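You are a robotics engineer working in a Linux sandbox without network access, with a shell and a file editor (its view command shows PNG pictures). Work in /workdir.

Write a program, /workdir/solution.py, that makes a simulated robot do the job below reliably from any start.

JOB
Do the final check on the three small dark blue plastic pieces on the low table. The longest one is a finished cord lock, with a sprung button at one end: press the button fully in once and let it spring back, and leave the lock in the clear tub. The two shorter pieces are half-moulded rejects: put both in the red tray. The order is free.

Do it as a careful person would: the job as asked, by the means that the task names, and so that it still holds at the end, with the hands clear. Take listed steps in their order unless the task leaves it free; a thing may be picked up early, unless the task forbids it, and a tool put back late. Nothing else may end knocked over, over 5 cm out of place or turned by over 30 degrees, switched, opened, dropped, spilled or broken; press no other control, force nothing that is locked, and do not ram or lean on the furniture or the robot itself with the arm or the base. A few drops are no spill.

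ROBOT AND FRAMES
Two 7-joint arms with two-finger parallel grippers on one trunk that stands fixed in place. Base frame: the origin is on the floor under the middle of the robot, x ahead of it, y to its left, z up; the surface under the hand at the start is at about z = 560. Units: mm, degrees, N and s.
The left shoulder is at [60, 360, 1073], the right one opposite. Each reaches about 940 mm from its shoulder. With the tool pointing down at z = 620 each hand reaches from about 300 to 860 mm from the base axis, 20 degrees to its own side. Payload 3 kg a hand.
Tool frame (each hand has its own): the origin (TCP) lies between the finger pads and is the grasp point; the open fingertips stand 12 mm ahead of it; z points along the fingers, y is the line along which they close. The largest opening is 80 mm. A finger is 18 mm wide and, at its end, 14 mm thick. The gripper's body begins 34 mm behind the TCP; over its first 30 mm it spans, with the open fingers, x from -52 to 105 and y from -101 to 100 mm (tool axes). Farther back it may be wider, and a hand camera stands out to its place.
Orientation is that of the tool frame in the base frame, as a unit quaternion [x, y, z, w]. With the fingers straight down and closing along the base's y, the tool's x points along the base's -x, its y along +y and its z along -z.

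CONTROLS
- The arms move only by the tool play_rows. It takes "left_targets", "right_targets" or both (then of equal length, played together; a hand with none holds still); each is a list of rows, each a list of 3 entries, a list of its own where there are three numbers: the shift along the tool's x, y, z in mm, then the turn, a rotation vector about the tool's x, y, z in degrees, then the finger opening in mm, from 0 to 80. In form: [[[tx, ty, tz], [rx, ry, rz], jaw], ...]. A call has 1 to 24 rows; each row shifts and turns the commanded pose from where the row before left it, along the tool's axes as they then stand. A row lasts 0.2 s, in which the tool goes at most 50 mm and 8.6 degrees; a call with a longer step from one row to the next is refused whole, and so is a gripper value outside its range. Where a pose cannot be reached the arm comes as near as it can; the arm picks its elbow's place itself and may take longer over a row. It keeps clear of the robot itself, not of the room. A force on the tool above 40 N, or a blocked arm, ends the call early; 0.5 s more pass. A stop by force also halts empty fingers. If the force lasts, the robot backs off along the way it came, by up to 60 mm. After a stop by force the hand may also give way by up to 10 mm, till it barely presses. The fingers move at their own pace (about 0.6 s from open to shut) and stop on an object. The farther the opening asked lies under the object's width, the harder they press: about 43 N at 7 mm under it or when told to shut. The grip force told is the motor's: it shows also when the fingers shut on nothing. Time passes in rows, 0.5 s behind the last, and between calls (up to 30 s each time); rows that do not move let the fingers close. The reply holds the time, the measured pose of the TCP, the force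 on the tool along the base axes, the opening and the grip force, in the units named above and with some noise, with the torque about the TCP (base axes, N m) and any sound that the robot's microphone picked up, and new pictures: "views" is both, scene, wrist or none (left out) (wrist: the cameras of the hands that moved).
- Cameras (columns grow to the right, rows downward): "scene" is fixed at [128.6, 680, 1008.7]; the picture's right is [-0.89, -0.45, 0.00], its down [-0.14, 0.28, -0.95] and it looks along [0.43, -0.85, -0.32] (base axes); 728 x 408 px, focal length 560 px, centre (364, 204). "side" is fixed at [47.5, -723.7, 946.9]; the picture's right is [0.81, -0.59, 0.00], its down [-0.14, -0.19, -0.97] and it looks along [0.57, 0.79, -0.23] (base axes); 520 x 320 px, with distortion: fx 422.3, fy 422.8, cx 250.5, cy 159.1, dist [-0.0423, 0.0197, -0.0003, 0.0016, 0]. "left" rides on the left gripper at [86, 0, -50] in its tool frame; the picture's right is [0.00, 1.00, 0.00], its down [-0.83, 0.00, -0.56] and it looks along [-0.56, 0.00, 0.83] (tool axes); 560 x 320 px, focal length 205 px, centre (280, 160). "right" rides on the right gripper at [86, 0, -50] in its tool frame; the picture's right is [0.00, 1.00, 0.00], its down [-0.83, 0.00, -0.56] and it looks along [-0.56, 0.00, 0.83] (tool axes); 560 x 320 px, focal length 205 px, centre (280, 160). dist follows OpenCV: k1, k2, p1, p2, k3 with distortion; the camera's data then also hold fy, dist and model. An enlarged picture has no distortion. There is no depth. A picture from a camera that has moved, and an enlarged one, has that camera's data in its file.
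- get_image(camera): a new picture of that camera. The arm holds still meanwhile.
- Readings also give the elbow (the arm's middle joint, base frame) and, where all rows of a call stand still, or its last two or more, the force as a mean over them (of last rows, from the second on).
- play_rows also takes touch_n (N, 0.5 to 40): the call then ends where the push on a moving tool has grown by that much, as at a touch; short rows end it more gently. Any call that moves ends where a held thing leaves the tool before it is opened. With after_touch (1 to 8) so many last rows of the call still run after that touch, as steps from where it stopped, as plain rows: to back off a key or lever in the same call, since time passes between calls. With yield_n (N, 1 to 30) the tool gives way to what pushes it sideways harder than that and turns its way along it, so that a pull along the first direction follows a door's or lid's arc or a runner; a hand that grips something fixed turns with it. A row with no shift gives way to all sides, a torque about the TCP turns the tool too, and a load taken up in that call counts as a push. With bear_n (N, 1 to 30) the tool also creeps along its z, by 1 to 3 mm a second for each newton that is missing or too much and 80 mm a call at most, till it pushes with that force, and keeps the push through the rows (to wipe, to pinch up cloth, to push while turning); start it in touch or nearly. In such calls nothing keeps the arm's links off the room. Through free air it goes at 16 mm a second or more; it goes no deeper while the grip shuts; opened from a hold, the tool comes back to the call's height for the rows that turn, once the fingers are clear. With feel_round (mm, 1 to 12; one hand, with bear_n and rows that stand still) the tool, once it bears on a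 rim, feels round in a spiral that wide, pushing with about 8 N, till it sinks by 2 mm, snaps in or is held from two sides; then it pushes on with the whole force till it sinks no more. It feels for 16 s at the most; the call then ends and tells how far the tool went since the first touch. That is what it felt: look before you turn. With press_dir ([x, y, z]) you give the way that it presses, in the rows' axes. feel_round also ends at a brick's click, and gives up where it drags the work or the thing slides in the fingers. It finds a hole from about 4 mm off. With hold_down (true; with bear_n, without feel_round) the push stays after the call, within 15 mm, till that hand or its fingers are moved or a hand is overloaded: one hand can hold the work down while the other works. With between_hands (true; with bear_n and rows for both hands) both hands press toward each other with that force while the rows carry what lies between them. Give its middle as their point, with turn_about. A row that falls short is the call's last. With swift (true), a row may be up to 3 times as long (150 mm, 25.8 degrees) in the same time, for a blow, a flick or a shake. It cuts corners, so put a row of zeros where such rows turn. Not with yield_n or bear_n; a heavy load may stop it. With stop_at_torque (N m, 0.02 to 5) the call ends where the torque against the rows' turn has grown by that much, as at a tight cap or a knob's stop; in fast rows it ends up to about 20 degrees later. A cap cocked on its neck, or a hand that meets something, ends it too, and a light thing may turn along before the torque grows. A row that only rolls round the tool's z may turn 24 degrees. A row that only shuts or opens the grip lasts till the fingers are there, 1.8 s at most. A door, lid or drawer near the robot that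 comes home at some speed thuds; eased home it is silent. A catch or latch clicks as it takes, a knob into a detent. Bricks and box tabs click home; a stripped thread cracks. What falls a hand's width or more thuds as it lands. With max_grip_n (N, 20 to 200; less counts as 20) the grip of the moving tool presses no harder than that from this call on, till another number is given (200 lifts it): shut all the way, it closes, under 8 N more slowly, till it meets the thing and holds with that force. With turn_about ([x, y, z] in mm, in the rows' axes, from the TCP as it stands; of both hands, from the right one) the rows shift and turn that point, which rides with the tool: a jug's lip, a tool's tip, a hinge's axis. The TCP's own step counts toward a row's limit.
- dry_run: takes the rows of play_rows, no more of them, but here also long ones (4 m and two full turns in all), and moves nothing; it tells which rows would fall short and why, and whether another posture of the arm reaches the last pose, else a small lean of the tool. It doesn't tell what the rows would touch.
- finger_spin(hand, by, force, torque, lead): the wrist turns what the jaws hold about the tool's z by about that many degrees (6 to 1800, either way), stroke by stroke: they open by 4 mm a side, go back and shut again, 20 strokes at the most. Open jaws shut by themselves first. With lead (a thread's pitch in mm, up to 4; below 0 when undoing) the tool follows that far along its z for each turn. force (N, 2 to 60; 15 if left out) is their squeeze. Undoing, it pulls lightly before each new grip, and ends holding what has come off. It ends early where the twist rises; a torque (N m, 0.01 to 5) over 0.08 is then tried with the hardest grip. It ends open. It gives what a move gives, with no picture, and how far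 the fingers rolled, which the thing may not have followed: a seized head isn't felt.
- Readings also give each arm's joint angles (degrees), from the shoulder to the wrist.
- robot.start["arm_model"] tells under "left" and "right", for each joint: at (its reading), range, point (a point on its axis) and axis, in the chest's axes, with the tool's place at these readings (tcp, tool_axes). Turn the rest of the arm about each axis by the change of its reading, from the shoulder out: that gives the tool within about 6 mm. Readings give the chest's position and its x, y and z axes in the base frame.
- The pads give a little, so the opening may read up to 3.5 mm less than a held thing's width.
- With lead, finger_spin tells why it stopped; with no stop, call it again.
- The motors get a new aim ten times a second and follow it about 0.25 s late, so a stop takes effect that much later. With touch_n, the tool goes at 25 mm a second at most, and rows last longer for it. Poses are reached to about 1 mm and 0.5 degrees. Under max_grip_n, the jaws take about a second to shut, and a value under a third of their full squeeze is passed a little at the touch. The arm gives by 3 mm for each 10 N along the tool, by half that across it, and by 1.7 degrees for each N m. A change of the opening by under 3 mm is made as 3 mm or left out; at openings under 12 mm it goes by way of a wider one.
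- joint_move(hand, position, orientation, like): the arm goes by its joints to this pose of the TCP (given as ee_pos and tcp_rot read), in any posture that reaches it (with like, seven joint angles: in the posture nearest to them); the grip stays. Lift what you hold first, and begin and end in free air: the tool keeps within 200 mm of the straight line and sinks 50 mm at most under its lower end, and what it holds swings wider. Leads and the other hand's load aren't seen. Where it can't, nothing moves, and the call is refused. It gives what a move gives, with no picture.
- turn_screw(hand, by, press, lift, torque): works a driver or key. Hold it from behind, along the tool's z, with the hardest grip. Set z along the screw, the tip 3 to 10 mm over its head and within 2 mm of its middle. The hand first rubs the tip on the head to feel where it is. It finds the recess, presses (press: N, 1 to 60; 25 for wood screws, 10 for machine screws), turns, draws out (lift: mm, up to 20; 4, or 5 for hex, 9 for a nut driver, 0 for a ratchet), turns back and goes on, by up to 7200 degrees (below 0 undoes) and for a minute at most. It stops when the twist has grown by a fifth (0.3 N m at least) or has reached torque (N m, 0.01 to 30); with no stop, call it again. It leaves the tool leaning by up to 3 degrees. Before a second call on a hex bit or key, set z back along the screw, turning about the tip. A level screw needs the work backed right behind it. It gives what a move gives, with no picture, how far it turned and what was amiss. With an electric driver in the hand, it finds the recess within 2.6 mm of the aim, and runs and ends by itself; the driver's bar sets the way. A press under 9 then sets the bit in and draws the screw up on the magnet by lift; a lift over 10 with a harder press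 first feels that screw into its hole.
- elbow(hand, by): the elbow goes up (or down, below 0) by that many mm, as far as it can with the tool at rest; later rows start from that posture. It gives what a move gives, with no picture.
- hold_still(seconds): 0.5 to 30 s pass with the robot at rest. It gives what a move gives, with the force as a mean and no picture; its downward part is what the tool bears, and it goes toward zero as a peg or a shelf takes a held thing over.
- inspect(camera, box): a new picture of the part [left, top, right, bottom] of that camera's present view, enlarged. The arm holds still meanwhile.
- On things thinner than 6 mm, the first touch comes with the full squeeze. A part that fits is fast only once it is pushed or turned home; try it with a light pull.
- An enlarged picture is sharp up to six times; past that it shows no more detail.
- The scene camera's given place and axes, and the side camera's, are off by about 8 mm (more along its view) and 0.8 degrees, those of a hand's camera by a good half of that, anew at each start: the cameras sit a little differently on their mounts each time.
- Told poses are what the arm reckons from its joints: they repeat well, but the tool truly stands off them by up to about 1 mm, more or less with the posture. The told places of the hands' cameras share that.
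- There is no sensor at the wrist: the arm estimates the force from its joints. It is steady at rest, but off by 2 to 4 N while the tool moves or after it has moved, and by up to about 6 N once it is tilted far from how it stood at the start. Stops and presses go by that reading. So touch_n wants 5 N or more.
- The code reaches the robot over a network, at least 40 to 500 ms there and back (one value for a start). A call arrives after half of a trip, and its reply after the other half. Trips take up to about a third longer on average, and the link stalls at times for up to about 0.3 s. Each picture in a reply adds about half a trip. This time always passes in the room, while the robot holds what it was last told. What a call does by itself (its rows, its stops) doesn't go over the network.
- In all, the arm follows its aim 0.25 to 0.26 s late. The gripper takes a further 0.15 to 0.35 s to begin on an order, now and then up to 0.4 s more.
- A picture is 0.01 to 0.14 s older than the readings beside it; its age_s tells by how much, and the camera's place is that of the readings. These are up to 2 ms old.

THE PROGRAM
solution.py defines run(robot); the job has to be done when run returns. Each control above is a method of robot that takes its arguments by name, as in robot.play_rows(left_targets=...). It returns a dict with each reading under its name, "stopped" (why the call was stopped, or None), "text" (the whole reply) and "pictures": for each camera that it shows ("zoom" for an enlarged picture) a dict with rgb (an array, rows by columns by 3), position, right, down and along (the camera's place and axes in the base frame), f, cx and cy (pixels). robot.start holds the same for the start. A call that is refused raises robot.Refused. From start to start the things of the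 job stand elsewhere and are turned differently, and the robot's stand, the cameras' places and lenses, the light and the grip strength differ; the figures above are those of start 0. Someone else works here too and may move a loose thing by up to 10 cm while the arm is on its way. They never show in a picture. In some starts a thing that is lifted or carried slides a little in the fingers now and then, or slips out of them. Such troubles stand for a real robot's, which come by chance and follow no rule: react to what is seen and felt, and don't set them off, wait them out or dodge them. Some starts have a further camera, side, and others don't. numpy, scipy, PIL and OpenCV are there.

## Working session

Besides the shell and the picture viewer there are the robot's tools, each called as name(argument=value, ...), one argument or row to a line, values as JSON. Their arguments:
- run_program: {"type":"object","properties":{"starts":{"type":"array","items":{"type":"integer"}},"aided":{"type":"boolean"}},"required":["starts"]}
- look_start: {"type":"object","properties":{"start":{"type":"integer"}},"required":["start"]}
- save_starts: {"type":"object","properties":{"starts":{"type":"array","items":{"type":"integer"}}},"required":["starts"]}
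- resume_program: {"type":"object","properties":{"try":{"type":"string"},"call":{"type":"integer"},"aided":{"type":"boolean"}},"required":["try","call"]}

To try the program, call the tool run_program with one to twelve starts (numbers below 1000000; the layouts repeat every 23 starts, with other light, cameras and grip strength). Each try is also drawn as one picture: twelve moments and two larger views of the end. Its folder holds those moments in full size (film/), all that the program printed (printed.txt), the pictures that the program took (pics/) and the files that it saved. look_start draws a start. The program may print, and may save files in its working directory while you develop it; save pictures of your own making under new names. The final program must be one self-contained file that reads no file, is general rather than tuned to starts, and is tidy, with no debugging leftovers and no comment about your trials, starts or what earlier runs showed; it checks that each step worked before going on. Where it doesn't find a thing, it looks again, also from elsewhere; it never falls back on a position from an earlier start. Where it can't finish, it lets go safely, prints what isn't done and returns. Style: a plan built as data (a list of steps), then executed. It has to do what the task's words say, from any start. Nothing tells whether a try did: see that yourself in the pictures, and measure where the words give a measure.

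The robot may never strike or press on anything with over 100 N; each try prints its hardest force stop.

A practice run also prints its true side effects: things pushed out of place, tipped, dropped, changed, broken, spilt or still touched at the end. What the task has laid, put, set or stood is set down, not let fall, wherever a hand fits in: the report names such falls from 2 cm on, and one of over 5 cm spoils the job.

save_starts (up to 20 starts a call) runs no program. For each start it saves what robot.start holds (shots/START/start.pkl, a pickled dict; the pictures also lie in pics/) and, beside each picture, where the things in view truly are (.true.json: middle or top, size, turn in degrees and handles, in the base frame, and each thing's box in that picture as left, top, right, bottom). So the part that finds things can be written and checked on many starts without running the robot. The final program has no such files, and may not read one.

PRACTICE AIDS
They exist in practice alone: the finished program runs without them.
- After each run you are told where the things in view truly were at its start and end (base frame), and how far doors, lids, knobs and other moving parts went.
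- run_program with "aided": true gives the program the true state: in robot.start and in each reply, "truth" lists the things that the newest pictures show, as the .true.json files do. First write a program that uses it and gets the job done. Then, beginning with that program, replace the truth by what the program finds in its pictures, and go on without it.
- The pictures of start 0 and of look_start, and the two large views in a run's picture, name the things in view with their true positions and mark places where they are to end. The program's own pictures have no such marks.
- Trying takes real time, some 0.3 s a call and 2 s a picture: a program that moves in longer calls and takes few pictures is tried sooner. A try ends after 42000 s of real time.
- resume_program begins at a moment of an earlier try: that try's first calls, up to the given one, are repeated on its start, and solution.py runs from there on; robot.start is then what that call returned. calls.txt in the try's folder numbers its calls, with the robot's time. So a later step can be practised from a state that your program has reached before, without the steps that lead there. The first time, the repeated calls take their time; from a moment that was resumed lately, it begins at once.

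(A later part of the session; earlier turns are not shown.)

```bash
cd /workdir; cat > mont.py <<'E'
import sys,pickle
from PIL import Image
import numpy as np
def mont(starts,out):
    W=728+560+560; H=408
    im=Image.new('RGB',(W,H*len(starts)))
    for i,s in enumerate(starts):
        d=pickle.load(open(f'shots/{s}/start.pkl','rb'))['pictures']
        x=0
        for c in('scene','right','left'):
            a=Image.fromarray(d[c]['rgb']); im.paste(a,(x,i*H)); x+=a.width
    im.save(out)
mont([int(a) for a in sys.argv[2:]],sys.argv[1])
E
mkdir -p v; python3 mont.py v/m1.png 0 1 2; python3 mont.py v/m2.png 5 9 16;  python3 mont.py v/m3.png 19 15 20
```

```text
(no output)
```

View /workdir/v/m1.png

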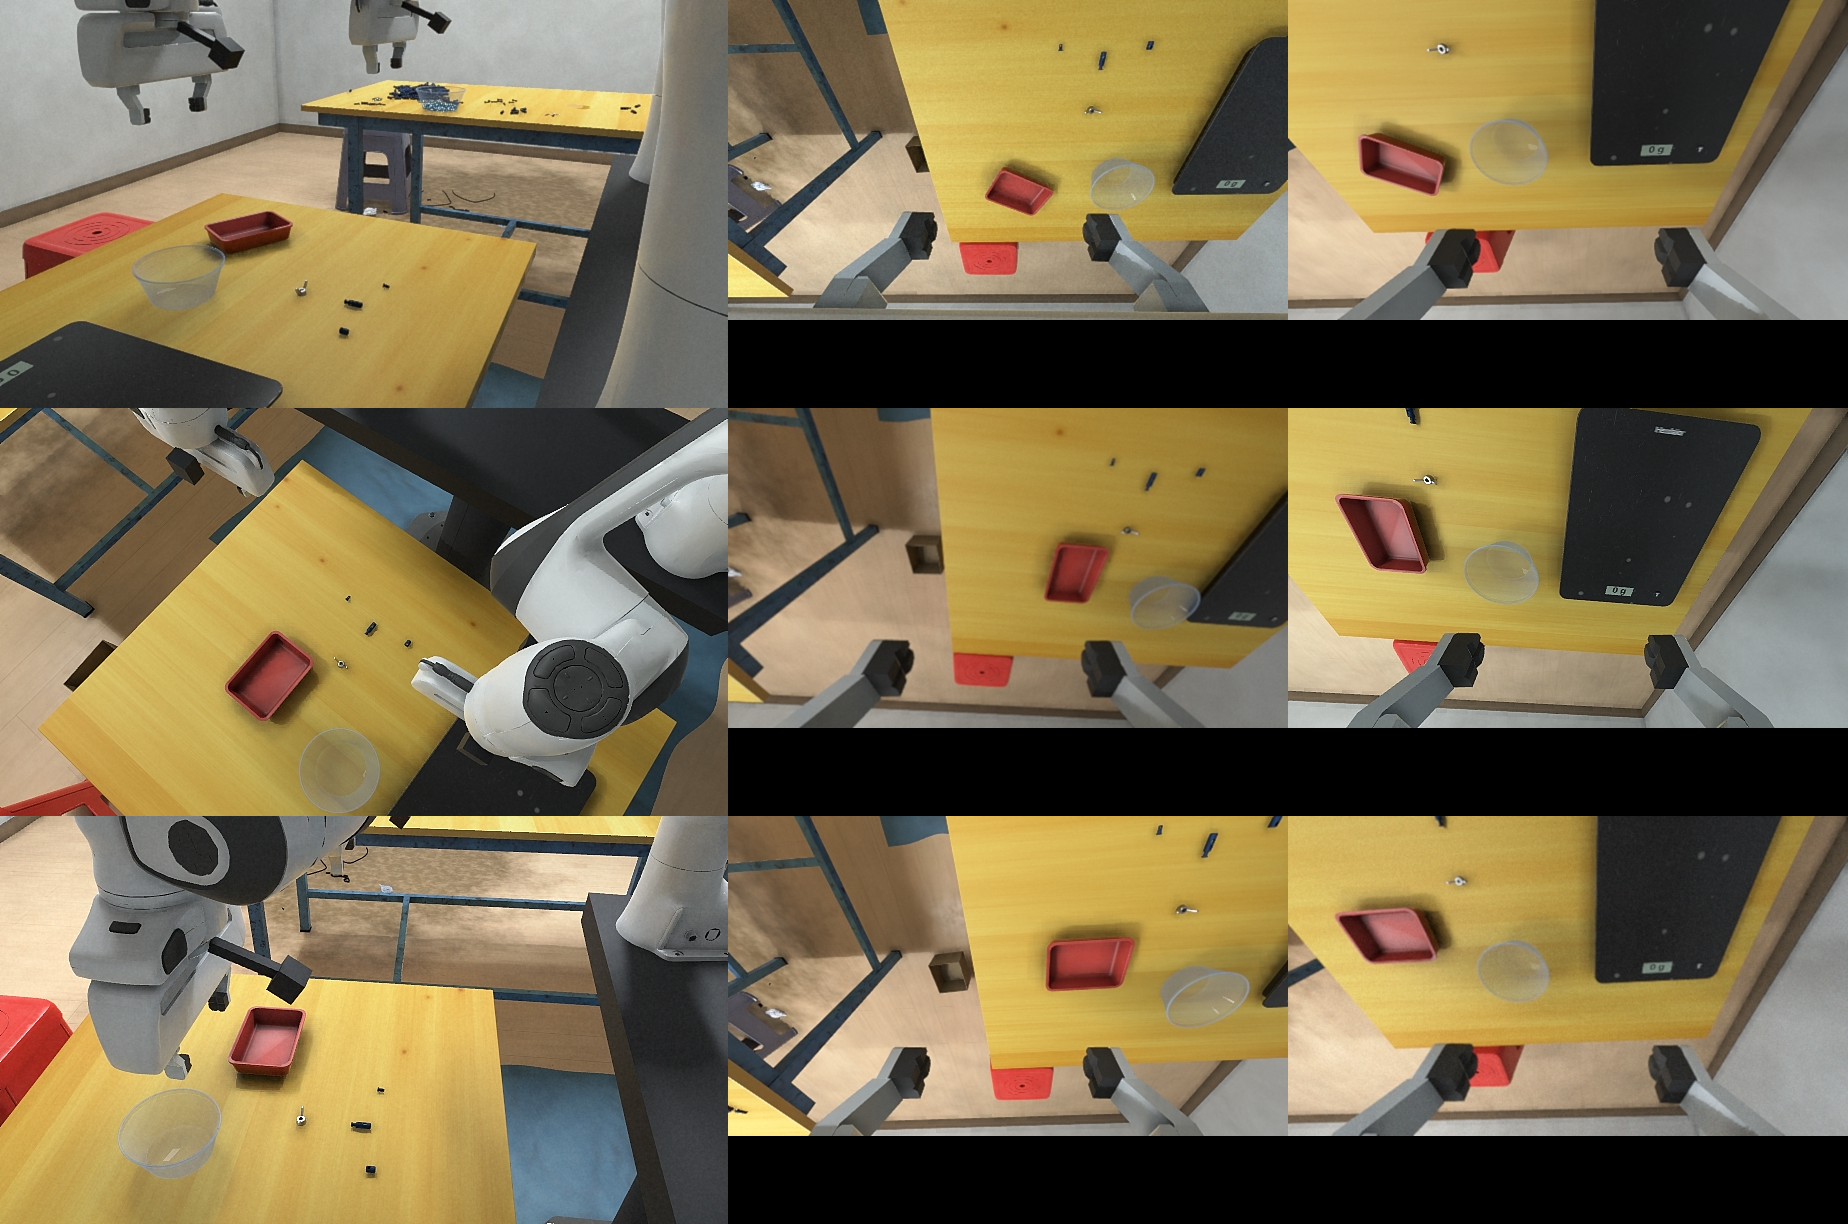

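View /workdir/v/m2.png

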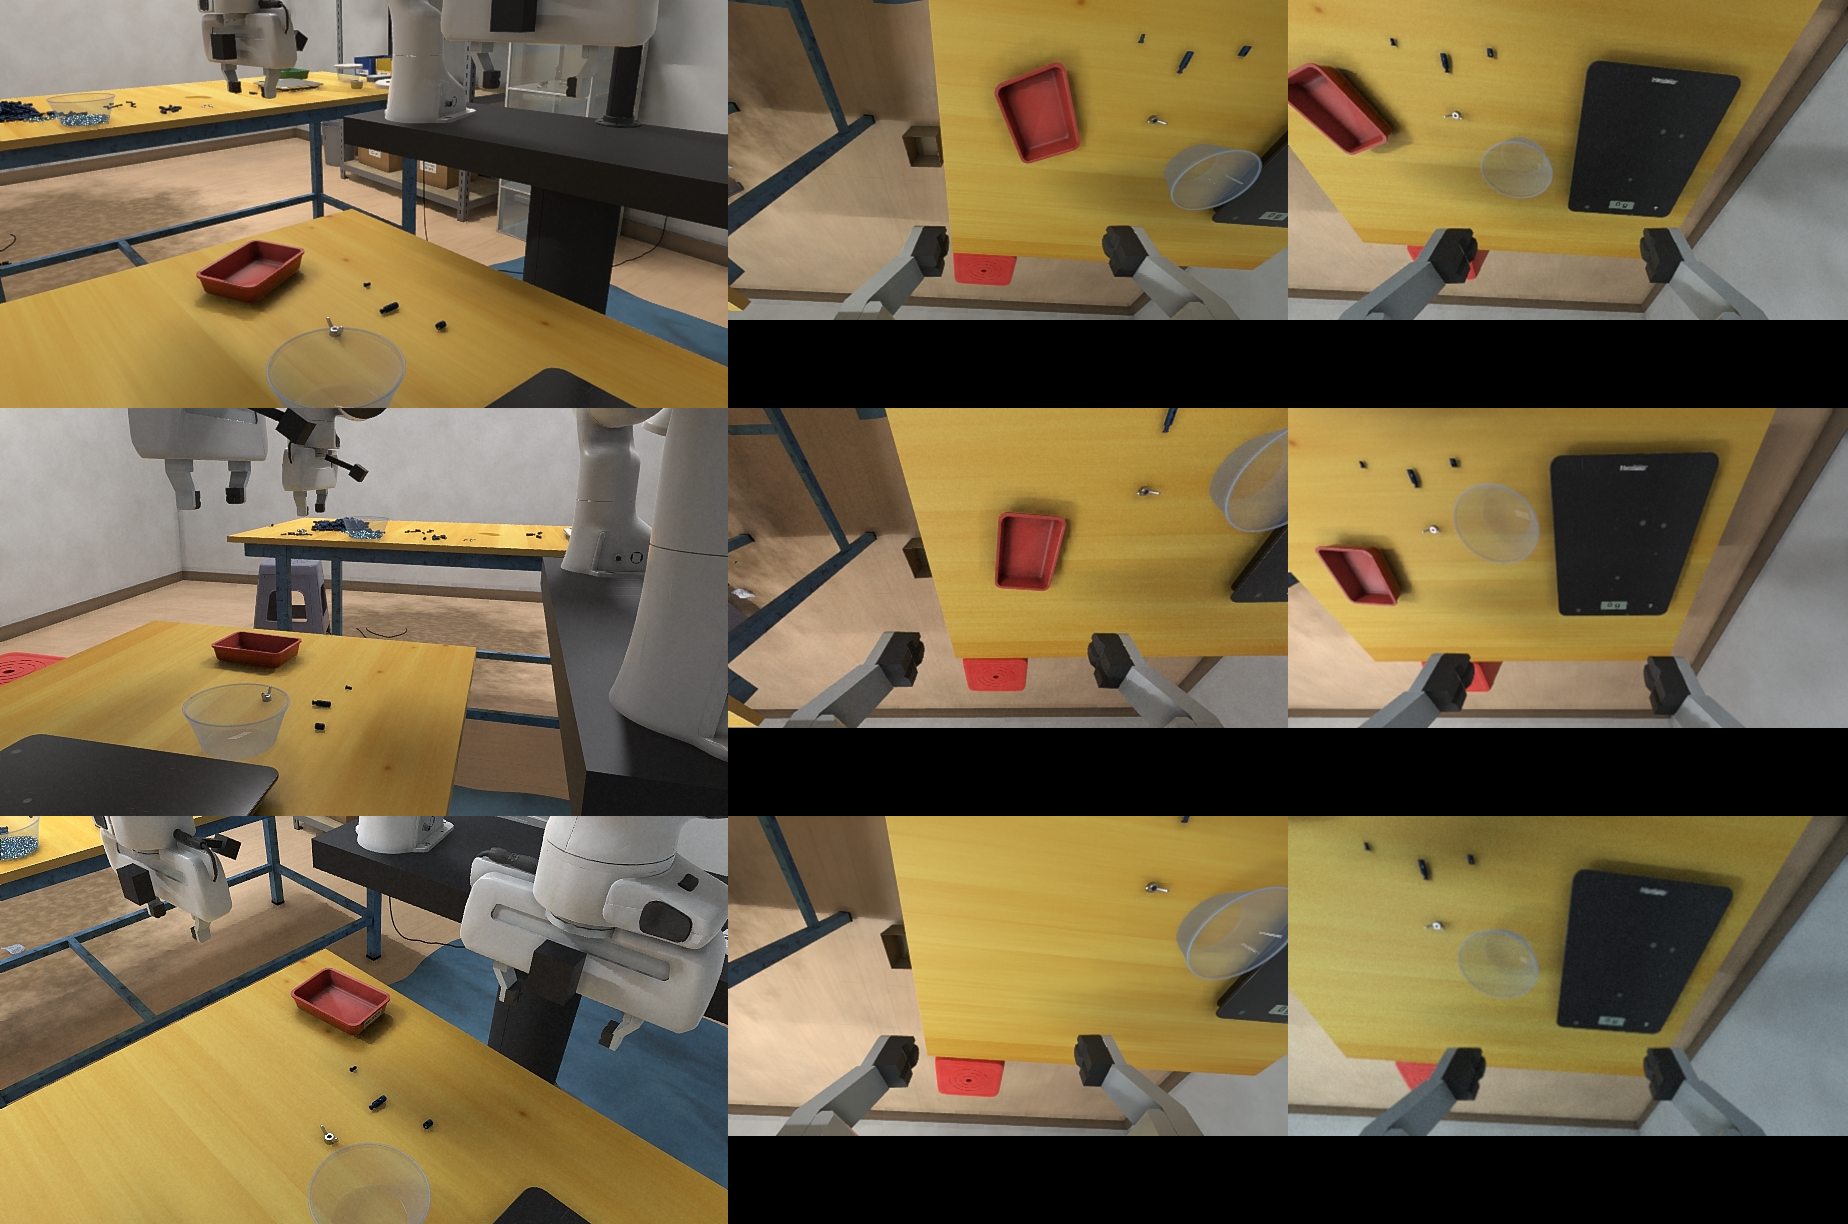

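```bash
cd /workdir; cat > lib0.py <<'E'
import numpy as np, pickle
from scipy.spatial.transform import Rotation as Rot
DOWN = Rot.from_quat([0,1,0,0])
def ori(yaw, lean=0.0):
    return Rot.from_euler('z', yaw, degrees=True)*DOWN*Rot.from_euler('y', lean, degrees=True)
class Bot:
    def __init__(s, robot):
        s.r=robot; s.last=robot.start; s.jaw={'left':80,'right':80}; s.log=[]
    def pose(s,h): return np.array(s.last[h+'_ee_pos'],float), Rot.from_quat(s.last[h+'_tcp_rot'])
    def rows(s,h,p,R,jaw,step=40,turn=8):
        p0,R0=s.pose(h); p=np.array(p,float)
        rv=(R0.inv()*R).as_rotvec(degrees=True)
        n=int(max(1,np.ceil(np.linalg.norm(p-p0)/step),np.ceil(np.linalg.norm(rv)/turn)))
        out=[]
        for i in range(n):
            Ri=R0*Rot.from_rotvec(rv*i/n,degrees=True)
            out.append([Ri.inv().apply((p-p0)/n).tolist(),(rv/n).tolist(),float(jaw)])
        return out
    def play(s,h,rows,**k):
        for i in range(0,len(rows),24):
            s.last=s.r.play_rows(**{h+'_targets':rows[i:i+24]},**k)
            if s.last['stopped']: print('STOP',s.last['stopped']); break
        return s.last
    def move(s,h,p,R,jaw=None,step=40,**k):
        if jaw is not None: s.jaw[h]=jaw
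        s.play(h,s.rows(h,p,R,s.jaw[h],step),**k)
        q,Q=s.pose(h)
        print('move',h,np.round(p,1),'err',np.round(q-p,1),np.round((R.inv()*Q).as_rotvec(degrees=True),2),'t',s.last['time'],'gap',s.last[h+'_finger_gap'],s.last[h+'_grip_force'],'F',s.last[h+'_ft_force'],s.last[h+'_joint angles'])
    def grip(s,h,jaw,**k):
        s.jaw[h]=jaw
        s.play(h,[[[0,0,0],[0,0,0],jaw]],**k)
        print('grip',jaw,'t',s.last['time'],'gap',s.last[h+'_finger_gap'],s.last[h+'_grip_force'],'F',s.last[h+'_ft_force'])
    def pic(s,cam,tag,box=None):
        r=s.r.get_image(camera=cam) if box is None else s.r.inspect(camera=cam,box=[int(b) for b in box])
        s.log.append((tag,cam,box,r)); return r
    def save(s): pickle.dump(s.log,open('log.pkl','wb'))
def proj(c,P):
    d=np.array(P,float)-c['position']; z=d@c['along']
    return np.array([c['cx']+c['f']*(d@c['right'])/z,c['cy']+c['f']*(d@c['down'])/z])
E
cp lib0.py solution.py; cat >> solution.py <<'E'
def run(robot):
    b=Bot(robot)
    T={t['name']:t for t in robot.start['truth']} if isinstance(robot.start['truth'],list) else robot.start['truth']
    print(T)
    L=np.array(T['finished cord lock']['centre'])
    h='right'
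    b.move('left',[450,350,900],ori(0))
    b.move(h,[L[0]+20,L[1],700],ori(0))
    r=b.pic(h,'a'); print(r['text']); print(r.keys())
    d=robot.dry_run(right_targets=b.rows(h,[850,0,600],ori(0),80,step=400)); print(d)
    d=robot.dry_run(right_targets=b.rows(h,[L[0],L[1],600],ori(90),80,step=400,turn=100)); print(d)
    d=robot.dry_run(right_targets=b.rows(h,[L[0],L[1],600],ori(-90),80,step=400,turn=100)); print(d)
    b.move(h,[L[0],L[1],600],ori(0),50)
    r=b.pic(h,'b'); u=proj(r['pictures'][h],L)
    r=b.pic(h,'bz',[u[0]-70,u[1]-40,u[0]+70,u[1]+40]); print(r['text'],{k:(v if k!='rgb' else v.shape) for k,v in r['pictures']['zoom'].items()})
    r=b.pic('scene','s'); u=proj(r['pictures']['scene'],[L[0],L[1],650]); b.pic('scene','sz',[u[0]-140,u[1]-80,u[0]+140,u[1]+80])
    r=b.pic('side','s'); u=proj(r['pictures']['side'],[L[0],L[1],650]); b.pic('side','sz',[u[0]-130,u[1]-80,u[0]+130,u[1]+80])
    b.move(h,[L[0],L[1],600],ori(90),50)
    r=b.pic(h,'c'); u=proj(r['pictures'][h],L)
    r=b.pic(h,'cz',[u[0]-70,u[1]-40,u[0]+70,u[1]+40])
    r=b.pic('scene','s'); u=proj(r['pictures']['scene'],[L[0],L[1],650]); b.pic('scene','sz',[u[0]-140,u[1]-80,u[0]+140,u[1]+80])
    b.move(h,[L[0],L[1],580],ori(90),40,step=10)
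    b.move(h,[L[0],L[1],574],ori(90),40,step=3)
    r=b.pic(h,'d'); u=proj(r['pictures'][h],L); box=[u[0]-70,u[1]-50,u[0]+70,u[1]+30]
    b.pic(h,'dz',box)
    for j in (28,24,21,18,15,12):
        b.grip(h,j); print([t for t in b.last['truth'] if 'lock' in t['name']])
        r=b.pic(h,'dz%d'%j,box); print([t for t in r['truth'] if 'lock' in t['name']])
    for j in (18,22,26,40):
        b.grip(h,j)
        r=b.pic(h,'oz%d'%j,box); print([t for t in r['truth'] if 'lock' in t['name']])
    b.move(h,[L[0],L[1],620],ori(90),40,step=10)
    b.save()
E
```

```text
(no output)
```

run_program(
  starts=[0],
  aided=true,
)

```text
start 0: the program ran to its end; ended at 44 s after 43 calls; force stops 0; side effects: none; picture: runs/003_start0/film.png
truly, at the start (base frame, mm): finished cord lock middle [493.0, -19.0, 565.0], turned 92.0 degrees; empty clear tub middle [766.0, 78.0, 591.0], turned -69.0 degrees; half-moulded barrel middle [471.0, 60.0, 565.0], turned 92.0 degrees; red parts tray middle [815.0, -165.0, 577.0], turned 63.0 degrees; parcel scale middle [632.0, 365.0, 575.0], turned 92.0 degrees; wing nut middle [593.0, -16.0, 570.0], turned 92.0 degrees; parcel scale tare button middle [771.0, 456.0, 591.0], slid to -0.0 (shut 0.0, open 2.0)
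truly, at the end (base frame, mm): finished cord lock middle [488.0, -19.0, 565.0], turned 91.0 degrees; cord lock button middle [500.0, -19.0, 565.0], slid to -0.0 (shut 0.0, open 5.0); empty clear tub middle [766.0, 78.0, 591.0], turned -69.0 degrees; half-moulded barrel middle [471.0, 60.0, 565.0], turned 92.0 degrees; red parts tray middle [815.0, -165.0, 577.0], turned 63.0 degrees; half-moulded plunger middle [475.0, -100.0, 563.0], turned 92.0 degrees; wing nut middle [593.0, -16.0, 570.0], turned 92.0 degrees; parcel scale middle [632.0, 365.0, 575.0], turned 92.0 degrees
truly, parts that move: parcel scale tare button slides from 0 (shut) to 2 (open) mm: -0 at the start, -0 to -0 on the way, -0 at the end; cord lock button slides from 0 (shut) to 5 (open) mm: -0 at the start, -0 to 5 on the way, -0 at the end
now': 5.0, 'shut_open': [0.0, 5.0]}]
[{'name': 'finished cord lock', 'centre': [491.0, -19.0, 565.0], 'size': [10.0, 10.0, 24.0], 'yaw': 91.0, 'tilt': 90, 'foot_top_z': [560.0, 571.0]}, {'name': 'cord lock button', 'centre': [498.0, -19.0, 565.0], 'moves': 'slides', 'axis': [-1.0, -0.02, 0.0], 'now': 5.0, 'shut_open': [0.0, 5.0]}]
grip 12 t 33.1 gap 25.7 42.3 F [0.1, 1.3, 0.9]
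[{'name': 'finished cord lock', 'centre': [491.0, -19.0, 565.0], 'size': [10.0, 10.0, 24.0], 'yaw': 91.0, 'tilt': 90, 'foot_top_z': [560.0, 571.0]}, {'name': 'cord lock button', 'centre': [498.0, -19.0, 565.0], 'moves': 'slides', 'axis': [-1.0, -0.02, 0.0], 'now': 5.0, 'shut_open': [0.0, 5.0]}]
[{'name': 'finished cord lock', 'centre': [491.0, -19.0, 565.0], 'size': [10.0, 10.0, 24.0], 'yaw': 91.0, 'tilt': 90, 'foot_top_z': [560.0, 571.0]}, {'name': 'cord lock button', 'centre': [498.0, -19.0, 565.0], 'moves': 'slides', 'axis': [-1.0, -0.02, 0.0], 'now': 5.0, 'shut_open': [0.0, 5.0]}]
grip 18 t 34.8 gap 25.7 41.4 F [0.1, 1.3, 0.9]
[{'name': 'finished cord lock', 'centre': [491.0, -19.0, 565.0], 'size': [10.0, 10.0, 24.0], 'yaw': 91.0, 'tilt': 90, 'foot_top_z': [560.0, 571.0]}, {'name': 'cord lock button', 'centre': [498.0, -19.0, 565.0], 'moves': 'slides', 'axis': [-1.0, -0.02, 0.0], 'now': 5.0, 'shut_open': [0.0, 5.0]}]
grip 22 t 37.0 gap 26.0 22.8 F [0.2, 1.2, 0.9]
[{'name': 'finished cord lock', 'centre': [491.0, -19.0, 565.0], 'size': [10.0, 10.0, 24.0], 'yaw': 91.0, 'tilt': 90, 'foot_top_z': [560.0, 571.0]}, {'name': 'cord lock button', 'centre': [498.0, -19.0, 565.0], 'moves': 'slides', 'axis': [-1.0, -0.02, 0.0], 'now': 5.0, 'shut_open': [0.0, 5.0]}]
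grip 26 t 39.5 gap 25.7 40.6 F [0.2, 1.2, 0.9]
[{'name': 'finished cord lock', 'centre': [491.0, -19.0, 565.0], 'size': [10.0, 10.0, 24.0], 'yaw': 91.0, 'tilt': 90, 'foot_top_z': [560.0, 570.0]}, {'name': 'cord lock button', 'centre': [498.0, -19.0, 565.0], 'moves': 'slides', 'axis': [-1.0, -0.02, 0.0], 'now': 5.0, 'shut_open': [0.0, 5.0]}]
grip 40 t 41.6 gap 39.8 0.0 F [0.2, 1.2, 0.9]
[{'name': 'finished cord lock', 'centre': [488.0, -19.0, 565.0], 'size': [10.0, 10.0, 24.0], 'yaw': 91.0, 'tilt': 90, 'foot_top_z': [560.0, 570.0]}, {'name': 'cord lock button', 'centre': [500.0, -19.0, 565.0], 'moves': 'slides', 'axis': [-1.0, -0.01, 0.0], 'now': -0.0, 'shut_open': [0.0, 5.0]}]
move right [493. -19. 620.] err [ 0.2 -0.6  0.3] [-0.24 -0.08 -0.  ] t 44.1 gap 39.8 0.1 F [-1.1, -0.2, -0.7] [19.3, 57.2, 13.7, 110.8, -41.7, 17.1, -22.6]
```

```bash
cd /workdir; ls runs/003_start0 runs/003_start0/pics; cut -c1-900 runs/003_start0/printed.txt | head -90
```

```text
runs/003_start0:
calls.txt
film
film.png
log.pkl
pics
printed.txt
solution.py

runs/003_start0/pics:
000_left.json
000_left.png
000_right.json
000_right.png
000_scene.json
000_scene.png
000_side.json
000_side.png
003_right.json
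003_right.png
009_right.json
009_right.png
010_zoom.json
010_zoom.png
011_scene.json
011_scene.png
012_zoom.json
012_zoom.png
013_side.json
013_side.png
014_zoom.json
014_zoom.png
017_right.json
017_right.png
018_zoom.json
018_zoom.png
019_scene.json
019_scene.png
020_zoom.json
020_zoom.png
023_right.json
023_right.png
024_zoom.json
024_zoom.png
027_zoom.json
027_zoom.png
029_zoom.json
029_zoom.png
032_zoom.json
032_zoom.png
034_zoom.json
034_zoom.png
036_zoom.json
036_zoom.png
039_zoom.json
039_zoom.png
041_zoom.json
041_zoom.png
043_zoom.json
043_zoom.png
046_zoom.json
046_zoom.png
048_zoom.json
048_zoom.png
{'finished cord lock': {'name': 'finished cord lock', 'centre': [493.0, -19.0, 565.0], 'size': [10.0, 10.0, 24.0], 'yaw': 92.0, 'tilt': 90, 'foot_top_z': [560.0, 570.0]}, 'empty clear tub': {'name': 'empty clear tub', 'centre': [766.0, 78.0, 591.0], 'size': [140.0, 140.0, 62.0], 'yaw': -69.0, 'tilt': 0, 'foot_top_z': [560.0, 622.0]}, 'half-moulded barrel': {'name': 'half-moulded barrel', 'centre': [471.0, 60.0, 565.0], 'size': [10.0, 10.0, 14.0], 'yaw': 92.0, 'tilt': 90, 'foot_top_z': [560.0, 570.0]}, 'red parts tray': {'name': 'red parts tray', 'centre': [815.0, -165.0, 577.0], 'size': [150.0, 105.0, 35.0], 'yaw': 63.0, 'tilt': 0, 'foot_top_z': [560.0, 595.0]}, 'parcel scale': {'name': 'parcel scale', 'centre': [632.0, 365.0, 575.0], 'size': [270.0, 360.0, 30.0], 'yaw': 92.0, 'tilt': 0, 'foot_top_z': [560.0, 590.0]}, 'wing nut': {'name': 'wing nut', 'centre': [593.0, -16.0, 570.0], 'siz
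move left [450 350 900] err [-0.4  0.2  0.2] [ 0.11 -0.11  0.  ] t 2.3 gap 80.1 0.1 F [1.1, -0.8, 2.4] [2.4, -8.1, -1.0, 157.9, -0.2, 30.1, 1.6]
move right [513. -19. 700.] err [ 1.2 -0.9 -0.2] [0.11 0.   0.  ] t 4.8 gap 80.1 0.0 F [-0.7, 0.3, 1.6] [32.1, 43.9, 3.9, 117.4, -8.4, 19.1, 42.8]
taken
dict_keys(['stopped', 'text', 'taken', 'truth', 'pictures'])
{'stopped': None, 'text': 'right hand would fall short: row 1 (row 1: the arm is stretched; short by 112.0 mm and 0.0 degrees; no clear posture reaches the last pose from here)', 'right hand would fall short': 'row 1 (row 1: the arm is stretched; short by 112.0 mm and 0.0 degrees; no clear posture reaches the last pose from here)', 'truth': [{'name': 'finished cord lock', 'centre': [493.0, -19.0, 565.0], 'size': [10.0, 10.0, 24.0], 'yaw': 92.0, 'tilt': 90, 'foot_top_z': [560.0, 570.0]}, {'name': 'cord lock button', 'centre': [504.0, -19.0, 565.0], 'moves': 'slides', 'axis': [-1.0, -0.03, 0.0], 'now': -0.0, 'shut_open': [0.0, 5.0]}, {'name': 'empty clear tub', 'centre': [766.0, 78.0, 591.0], 'size': [140.0, 140.0, 62.0], 'yaw': -69.0, 'tilt': 0, 'foot_top_z': [560.0, 622.0]}, {'name': 'half-moulded barrel', 'centre': [471.0, 60.0, 565.0], 'size': [10.0, 10.0, 14.0], 'yaw': 92.0, 'tilt': 9
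{'stopped': None, 'text': 'every row is in reach', 'every row is in reach': '', 'truth': [{'name': 'finished cord lock', 'centre': [493.0, -19.0, 565.0], 'size': [10.0, 10.0, 24.0], 'yaw': 92.0, 'tilt': 90, 'foot_top_z': [560.0, 570.0]}, {'name': 'cord lock button', 'centre': [504.0, -19.0, 565.0], 'moves': 'slides', 'axis': [-1.0, -0.03, 0.0], 'now': -0.0, 'shut_open': [0.0, 5.0]}, {'name': 'empty clear tub', 'centre': [766.0, 78.0, 591.0], 'size': [140.0, 140.0, 62.0], 'yaw': -69.0, 'tilt': 0, 'foot_top_z': [560.0, 622.0]}, {'name': 'half-moulded barrel', 'centre': [471.0, 60.0, 565.0], 'size': [10.0, 10.0, 14.0], 'yaw': 92.0, 'tilt': 90, 'foot_top_z': [560.0, 570.0]}, {'name': 'red parts tray', 'centre': [815.0, -165.0, 577.0], 'size': [150.0, 105.0, 35.0], 'yaw': 63.0, 'tilt': 0, 'foot_top_z': [560.0, 595.0]}, {'name': 'half-moulded plunger', 'centre': [475.0, -100.0, 563.0], 'size':
{'stopped': None, 'text': 'every row is in reach', 'every row is in reach': '', 'truth': [{'name': 'finished cord lock', 'centre': [493.0, -19.0, 565.0], 'size': [10.0, 10.0, 24.0], 'yaw': 92.0, 'tilt': 90, 'foot_top_z': [560.0, 570.0]}, {'name': 'cord lock button', 'centre': [504.0, -19.0, 565.0], 'moves': 'slides', 'axis': [-1.0, -0.03, 0.0], 'now': -0.0, 'shut_open': [0.0, 5.0]}, {'name': 'empty clear tub', 'centre': [766.0, 78.0, 591.0], 'size': [140.0, 140.0, 62.0], 'yaw': -69.0, 'tilt': 0, 'foot_top_z': [560.0, 622.0]}, {'name': 'half-moulded barrel', 'centre': [471.0, 60.0, 565.0], 'size': [10.0, 10.0, 14.0], 'yaw': 92.0, 'tilt': 90, 'foot_top_z': [560.0, 570.0]}, {'name': 'red parts tray', 'centre': [815.0, -165.0, 577.0], 'size': [150.0, 105.0, 35.0], 'yaw': 63.0, 'tilt': 0, 'foot_top_z': [560.0, 595.0]}, {'name': 'half-moulded plunger', 'centre': [475.0, -100.0, 563.0], 'size':
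move right [493. -19. 600.] err [-0.2  0.5  0.7] [0. 0. 0.] t 8.1 gap 49.9 0.1 F [0.1, -0.7, -0.4] [35.2, 58.1, 1.9, 111.3, -8.6, 10.7, 44.6]
4.00 times; it has an f, cx and cy of its own {'position': array([405.5, -19.5, 650. ]), 'right': array([-1.1e-03,  1.0e+00, -6.0e-04]), 'down': array([0.8257, 0.0012, 0.5641]), 'along': array([ 5.641e-01,  1.000e-04, -8.257e-01]), 'f': 819.5, 'cx': 280.0, 'cy': -4.0, 'age_s': 0.119, 'rgb': (320, 560, 3)}
move right [493. -19. 600.] err [-0.8  0.3 -1.4] [ 0.16 -0.   -0.16] t 15.0 gap 49.9 0.1 F [-0.5, 1.8, -1.2] [21.0, 60.5, 12.1, 108.3, -42.7, 15.7, -21.6]
move right [493. -19. 580.] err [-0.5 -0.1 -0.1] [ 0.16 -0.    0.16] t 19.1 gap 40.0 0.0 F [0.6, 0.0, 2.1] [21.8, 63.4, 11.2, 106.0, -42.8, 14.9, -21.3]
move right [493. -19. 574.] err [0.2 0.1 0. ] [-0.24 -0.08 -0.  ] t 20.6 gap 40.0 0.1 F [0.7, 1.0, 0.8] [21.4, 64.5, 11.5, 105.0, -42.5, 15.1, -22.0]
grip 28 t 23.2 gap 26.8 8.1 F [0.2, 1.2, 0.9]
[{'name': 'finished cord lock', 'centre': [491.0, -19.0, 565.0], 'size': [10.0, 10.0, 24.0], 'yaw': 91.0, 'tilt': 90, 'foot_top_z': [560.0, 571.0]}, {'name': 'cord lock button', 'centre': [498.0, -19.0, 565.0], 'moves': 'slides', 'axis': [-1.0, -0.02, 0.0], 'now': 4.6, 'shut_open': [0.0, 5.0]}]
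[{'name': 'finished cord lock', 'centre': [491.0, -19.0, 565.0], 'size': [10.0, 10.0, 24.0], 'yaw': 91.0, 'tilt': 90, 'foot_top_z': [560.0, 571.0]}, {'name': 'cord lock button', 'centre': [498.0, -19.0, 565.0], 'moves': 'slides', 'axis': [-1.0, -0.02, 0.0], 'now': 4.6, 'shut_open': [0.0, 5.0]}]
grip 24 t 25.1 gap 26.2 20.4 F [0.2, 1.3, 1.0]
[{'name': 'finished cord lock', 'centre': [491.0, -19.0, 565.0], 'size': [10.0, 10.0, 24.0], 'yaw': 91.0, 'tilt': 90, 'foot_top_z': [560.0, 571.0]}, {'name': 'cord lock button', 'centre': [498.0, -19.0, 565.0], 'moves': 'slides', 'axis': [-1.0, -0.02, 0.0], 'now': 5.0, 'shut_open': [0.0, 5.0]}]
[{'name': 'finished cord lock', 'centre': [491.0, -19.0, 565.0], 'size': [10.0, 10.0, 24.0], 'yaw': 91.0, 'tilt': 90, 'foot_top_z': [560.0, 571.0]}, {'name': 'cord lock button', 'centre': [498.0, -19.0, 565.0], 'moves': 'slides', 'axis': [-1.0, -0.02, 0.0], 'now': 5.0, 'shut_open': [0.0, 5.0]}]
grip 21 t 27.3 gap 26.0 25.3 F [0.1, 1.3, 0.9]
[{'name': 'finished cord lock', 'centre': [491.0, -19.0, 565.0], 'size': [10.0, 10.0, 24.0], 'yaw': 91.0, 'tilt': 90, 'foot_top_z': [560.0, 571.0]}, {'name': 'cord lock button', 'centre': [498.0, -19.0, 565.0], 'moves': 'slides', 'axis': [-1.0, -0.02, 0.0], 'now': 5.0, 'shut_open': [0.0, 5.0]}]
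[{'name': 'finished cord lock', 'centre': [491.0, -19.0, 565.0], 'size': [10.0, 10.0, 24.0], 'yaw': 91.0, 'tilt': 90, 'foot_top_z': [560.0, 571.0]}, {'name': 'cord lock button', 'centre': [498.0, -19.0, 565.0], 'moves': 'slides', 'axis': [-1.0, -0.02, 0.0], 'now': 5.0, 'shut_open': [0.0, 5.0]}]
grip 18 t 29.7 gap 25.7 41.5 F [0.1, 1.2, 0.8]
[{'name': 'finished cord lock', 'centre': [491.0, -19.0, 565.0], 'size': [10.0, 10.0, 24.0], 'yaw': 91.0, 'tilt': 90, 'foot_top_z': [560.0, 571.0]}, {'name': 'cord lock button', 'centre': [498.0, -19.0, 565.0], 'moves': 'slides', 'axis': [-1.0, -0.02, 0.0], 'now': 5.0, 'shut_open': [0.0, 5.0]}]
[{'name': 'finished cord lock', 'centre': [491.0, -19.0, 565.0], 'size': [10.0, 10.0, 24.0], 'yaw': 91.0, 'tilt': 90, 'foot_top_z': [560.0, 571.0]}, {'name': 'cord lock button', 'centre': [498.0, -19.0, 565.0], 'moves': 'slides', 'axis': [-1.0, -0.02, 0.0], 'now': 5.0, 'shut_open': [0.0, 5.0]}]
grip 15 t 31.4 gap 25.7 42.3 F [0.2, 1.3, 0.9]
[{'name': 'finished cord lock', 'centre': [491.0, -19.0, 565.0], 'size': [10.0, 10.0, 24.0], 'yaw': 91.0, 'tilt': 90, 'foot_top_z': [560.0, 571.0]}, {'name': 'cord lock button', 'centre': [498.0, -19.0, 565.0], 'moves': 'slides', 'axis': [-1.0, -0.02, 0.0], 'now': 5.0, 'shut_open': [0.0, 5.0]}]
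[{'name': 'finished cord lock', 'centre': [491.0, -19.0, 565.0], 'size': [10.0, 10.0, 24.0], 'yaw': 91.0, 'tilt': 90, 'foot_top_z': [560.0, 571.0]}, {'name': 'cord lock button', 'centre': [498.0, -19.0, 565.0], 'moves': 'slides', 'axis': [-1.0, -0.02, 0.0], 'now': 5.0, 'shut_open': [0.0, 5.0]}]
grip 12 t 33.1 gap 25.7 42.3 F [0.1, 1.3, 0.9]
[{'name': 'finished cord lock', 'centre': [491.0, -19.0, 565.0], 'size': [10.0, 10.0, 24.0], 'yaw': 91.0, 'tilt': 90, 'foot_top_z': [560.0, 571.0]}, {'name': 'cord lock button', 'centre': [498.0, -19.0, 565.0], 'moves': 'slides', 'axis': [-1.0, -0.02, 0.0], 'now': 5.0, 'shut_open': [0.0, 5.0]}]
[{'name': 'finished cord lock', 'centre': [491.0, -19.0, 565.0], 'size': [10.0, 10.0, 24.0], 'yaw': 91.0, 'tilt': 90, 'foot_top_z': [560.0, 571.0]}, {'name': 'cord lock button', 'centre': [498.0, -19.0, 565.0], 'moves': 'slides', 'axis': [-1.0, -0.02, 0.0], 'now': 5.0, 'shut_open': [0.0, 5.0]}]
grip 18 t 34.8 gap 25.7 41.4 F [0.1, 1.3, 0.9]
[{'name': 'finished cord lock', 'centre': [491.0, -19.0, 565.0], 'size': [10.0, 10.0, 24.0], 'yaw': 91.0, 'tilt': 90, 'foot_top_z': [560.0, 571.0]}, {'name': 'cord lock button', 'centre': [498.0, -19.0, 565.0], 'moves': 'slides', 'axis': [-1.0, -0.02, 0.0], 'now': 5.0, 'shut_open': [0.0, 5.0]}]
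grip 22 t 37.0 gap 26.0 22.8 F [0.2, 1.2, 0.9]
[{'name': 'finished cord lock', 'centre': [491.0, -19.0, 565.0], 'size': [10.0, 10.0, 24.0], 'yaw': 91.0, 'tilt': 90, 'foot_top_z': [560.0, 571.0]}, {'name': 'cord lock button', 'centre': [498.0, -19.0, 565.0], 'moves': 'slides', 'axis': [-1.0, -0.02, 0.0], 'now': 5.0, 'shut_open': [0.0, 5.0]}]
grip 26 t 39.5 gap 25.7 40.6 F [0.2, 1.2, 0.9]
[{'name': 'finished cord lock', 'centre': [491.0, -19.0, 565.0], 'size': [10.0, 10.0, 24.0], 'yaw': 91.0, 'tilt': 90, 'foot_top_z': [560.0, 570.0]}, {'name': 'cord lock button', 'centre': [498.0, -19.0, 565.0], 'moves': 'slides', 'axis': [-1.0, -0.02, 0.0], 'now': 5.0, 'shut_open': [0.0, 5.0]}]
grip 40 t 41.6 gap 39.8 0.0 F [0.2, 1.2, 0.9]
[{'name': 'finished cord lock', 'centre': [488.0, -19.0, 565.0], 'size': [10.0, 10.0, 24.0], 'yaw': 91.0, 'tilt': 90, 'foot_top_z': [560.0, 570.0]}, {'name': 'cord lock button', 'centre': [500.0, -19.0, 565.0], 'moves': 'slides', 'axis': [-1.0, -0.01, 0.0], 'now': -0.0, 'shut_open': [0.0, 5.0]}]
move right [493. -19. 620.] err [ 0.2 -0.6  0.3] [-0.24 -0.08 -0.  ] t 44.1 gap 39.8 0.1 F [-1.1, -0.2, -0.7] [19.3, 57.2, 13.7, 110.8, -41.7, 17.1, -22.6]
```

View /workdir/runs/003_start0/film.png

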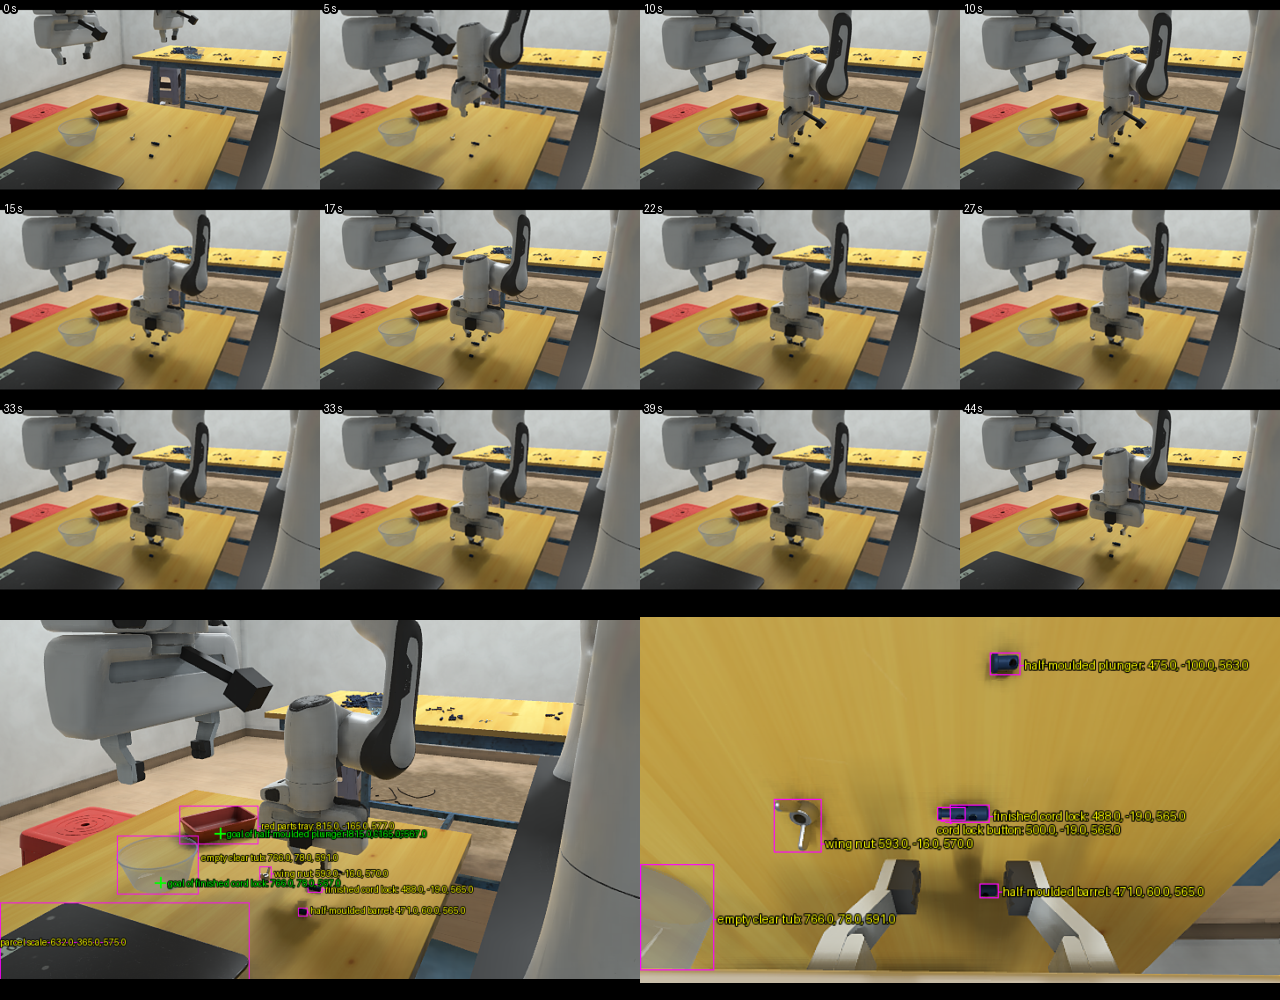

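```bash
cd /workdir; cat > grid.py <<'E'
import sys
from PIL import Image, ImageDraw
out=sys.argv[1]; nc=int(sys.argv[2]); fs=sys.argv[3:]
ims=[Image.open(f).convert('RGB') for f in fs]
W=max(i.width for i in ims);H=max(i.height for i in ims)
im=Image.new('RGB',(W*nc,H*((len(ims)+nc-1)//nc)))
for k,i in enumerate(ims):
    ImageDraw.Draw(i).text((3,3),fs[k].split('/')[-1],fill=(255,0,255))
    im.paste(i,(k%nc*W,k//nc*H))
im.save(out)
E
P=runs/003_start0/pics; python3 grid.py v/a.png 3 $P/003_right.png $P/009_right.png $P/010_zoom.png $P/017_right.png $P/018_zoom.png $P/023_right.png $P/024_zoom.png $P/034_zoom.png $P/048_zoom.png; python3 grid.py v/b.png 2 $P/012_zoom.png $P/014_zoom.png $P/020_zoom.png
```

```text
(no output)
```

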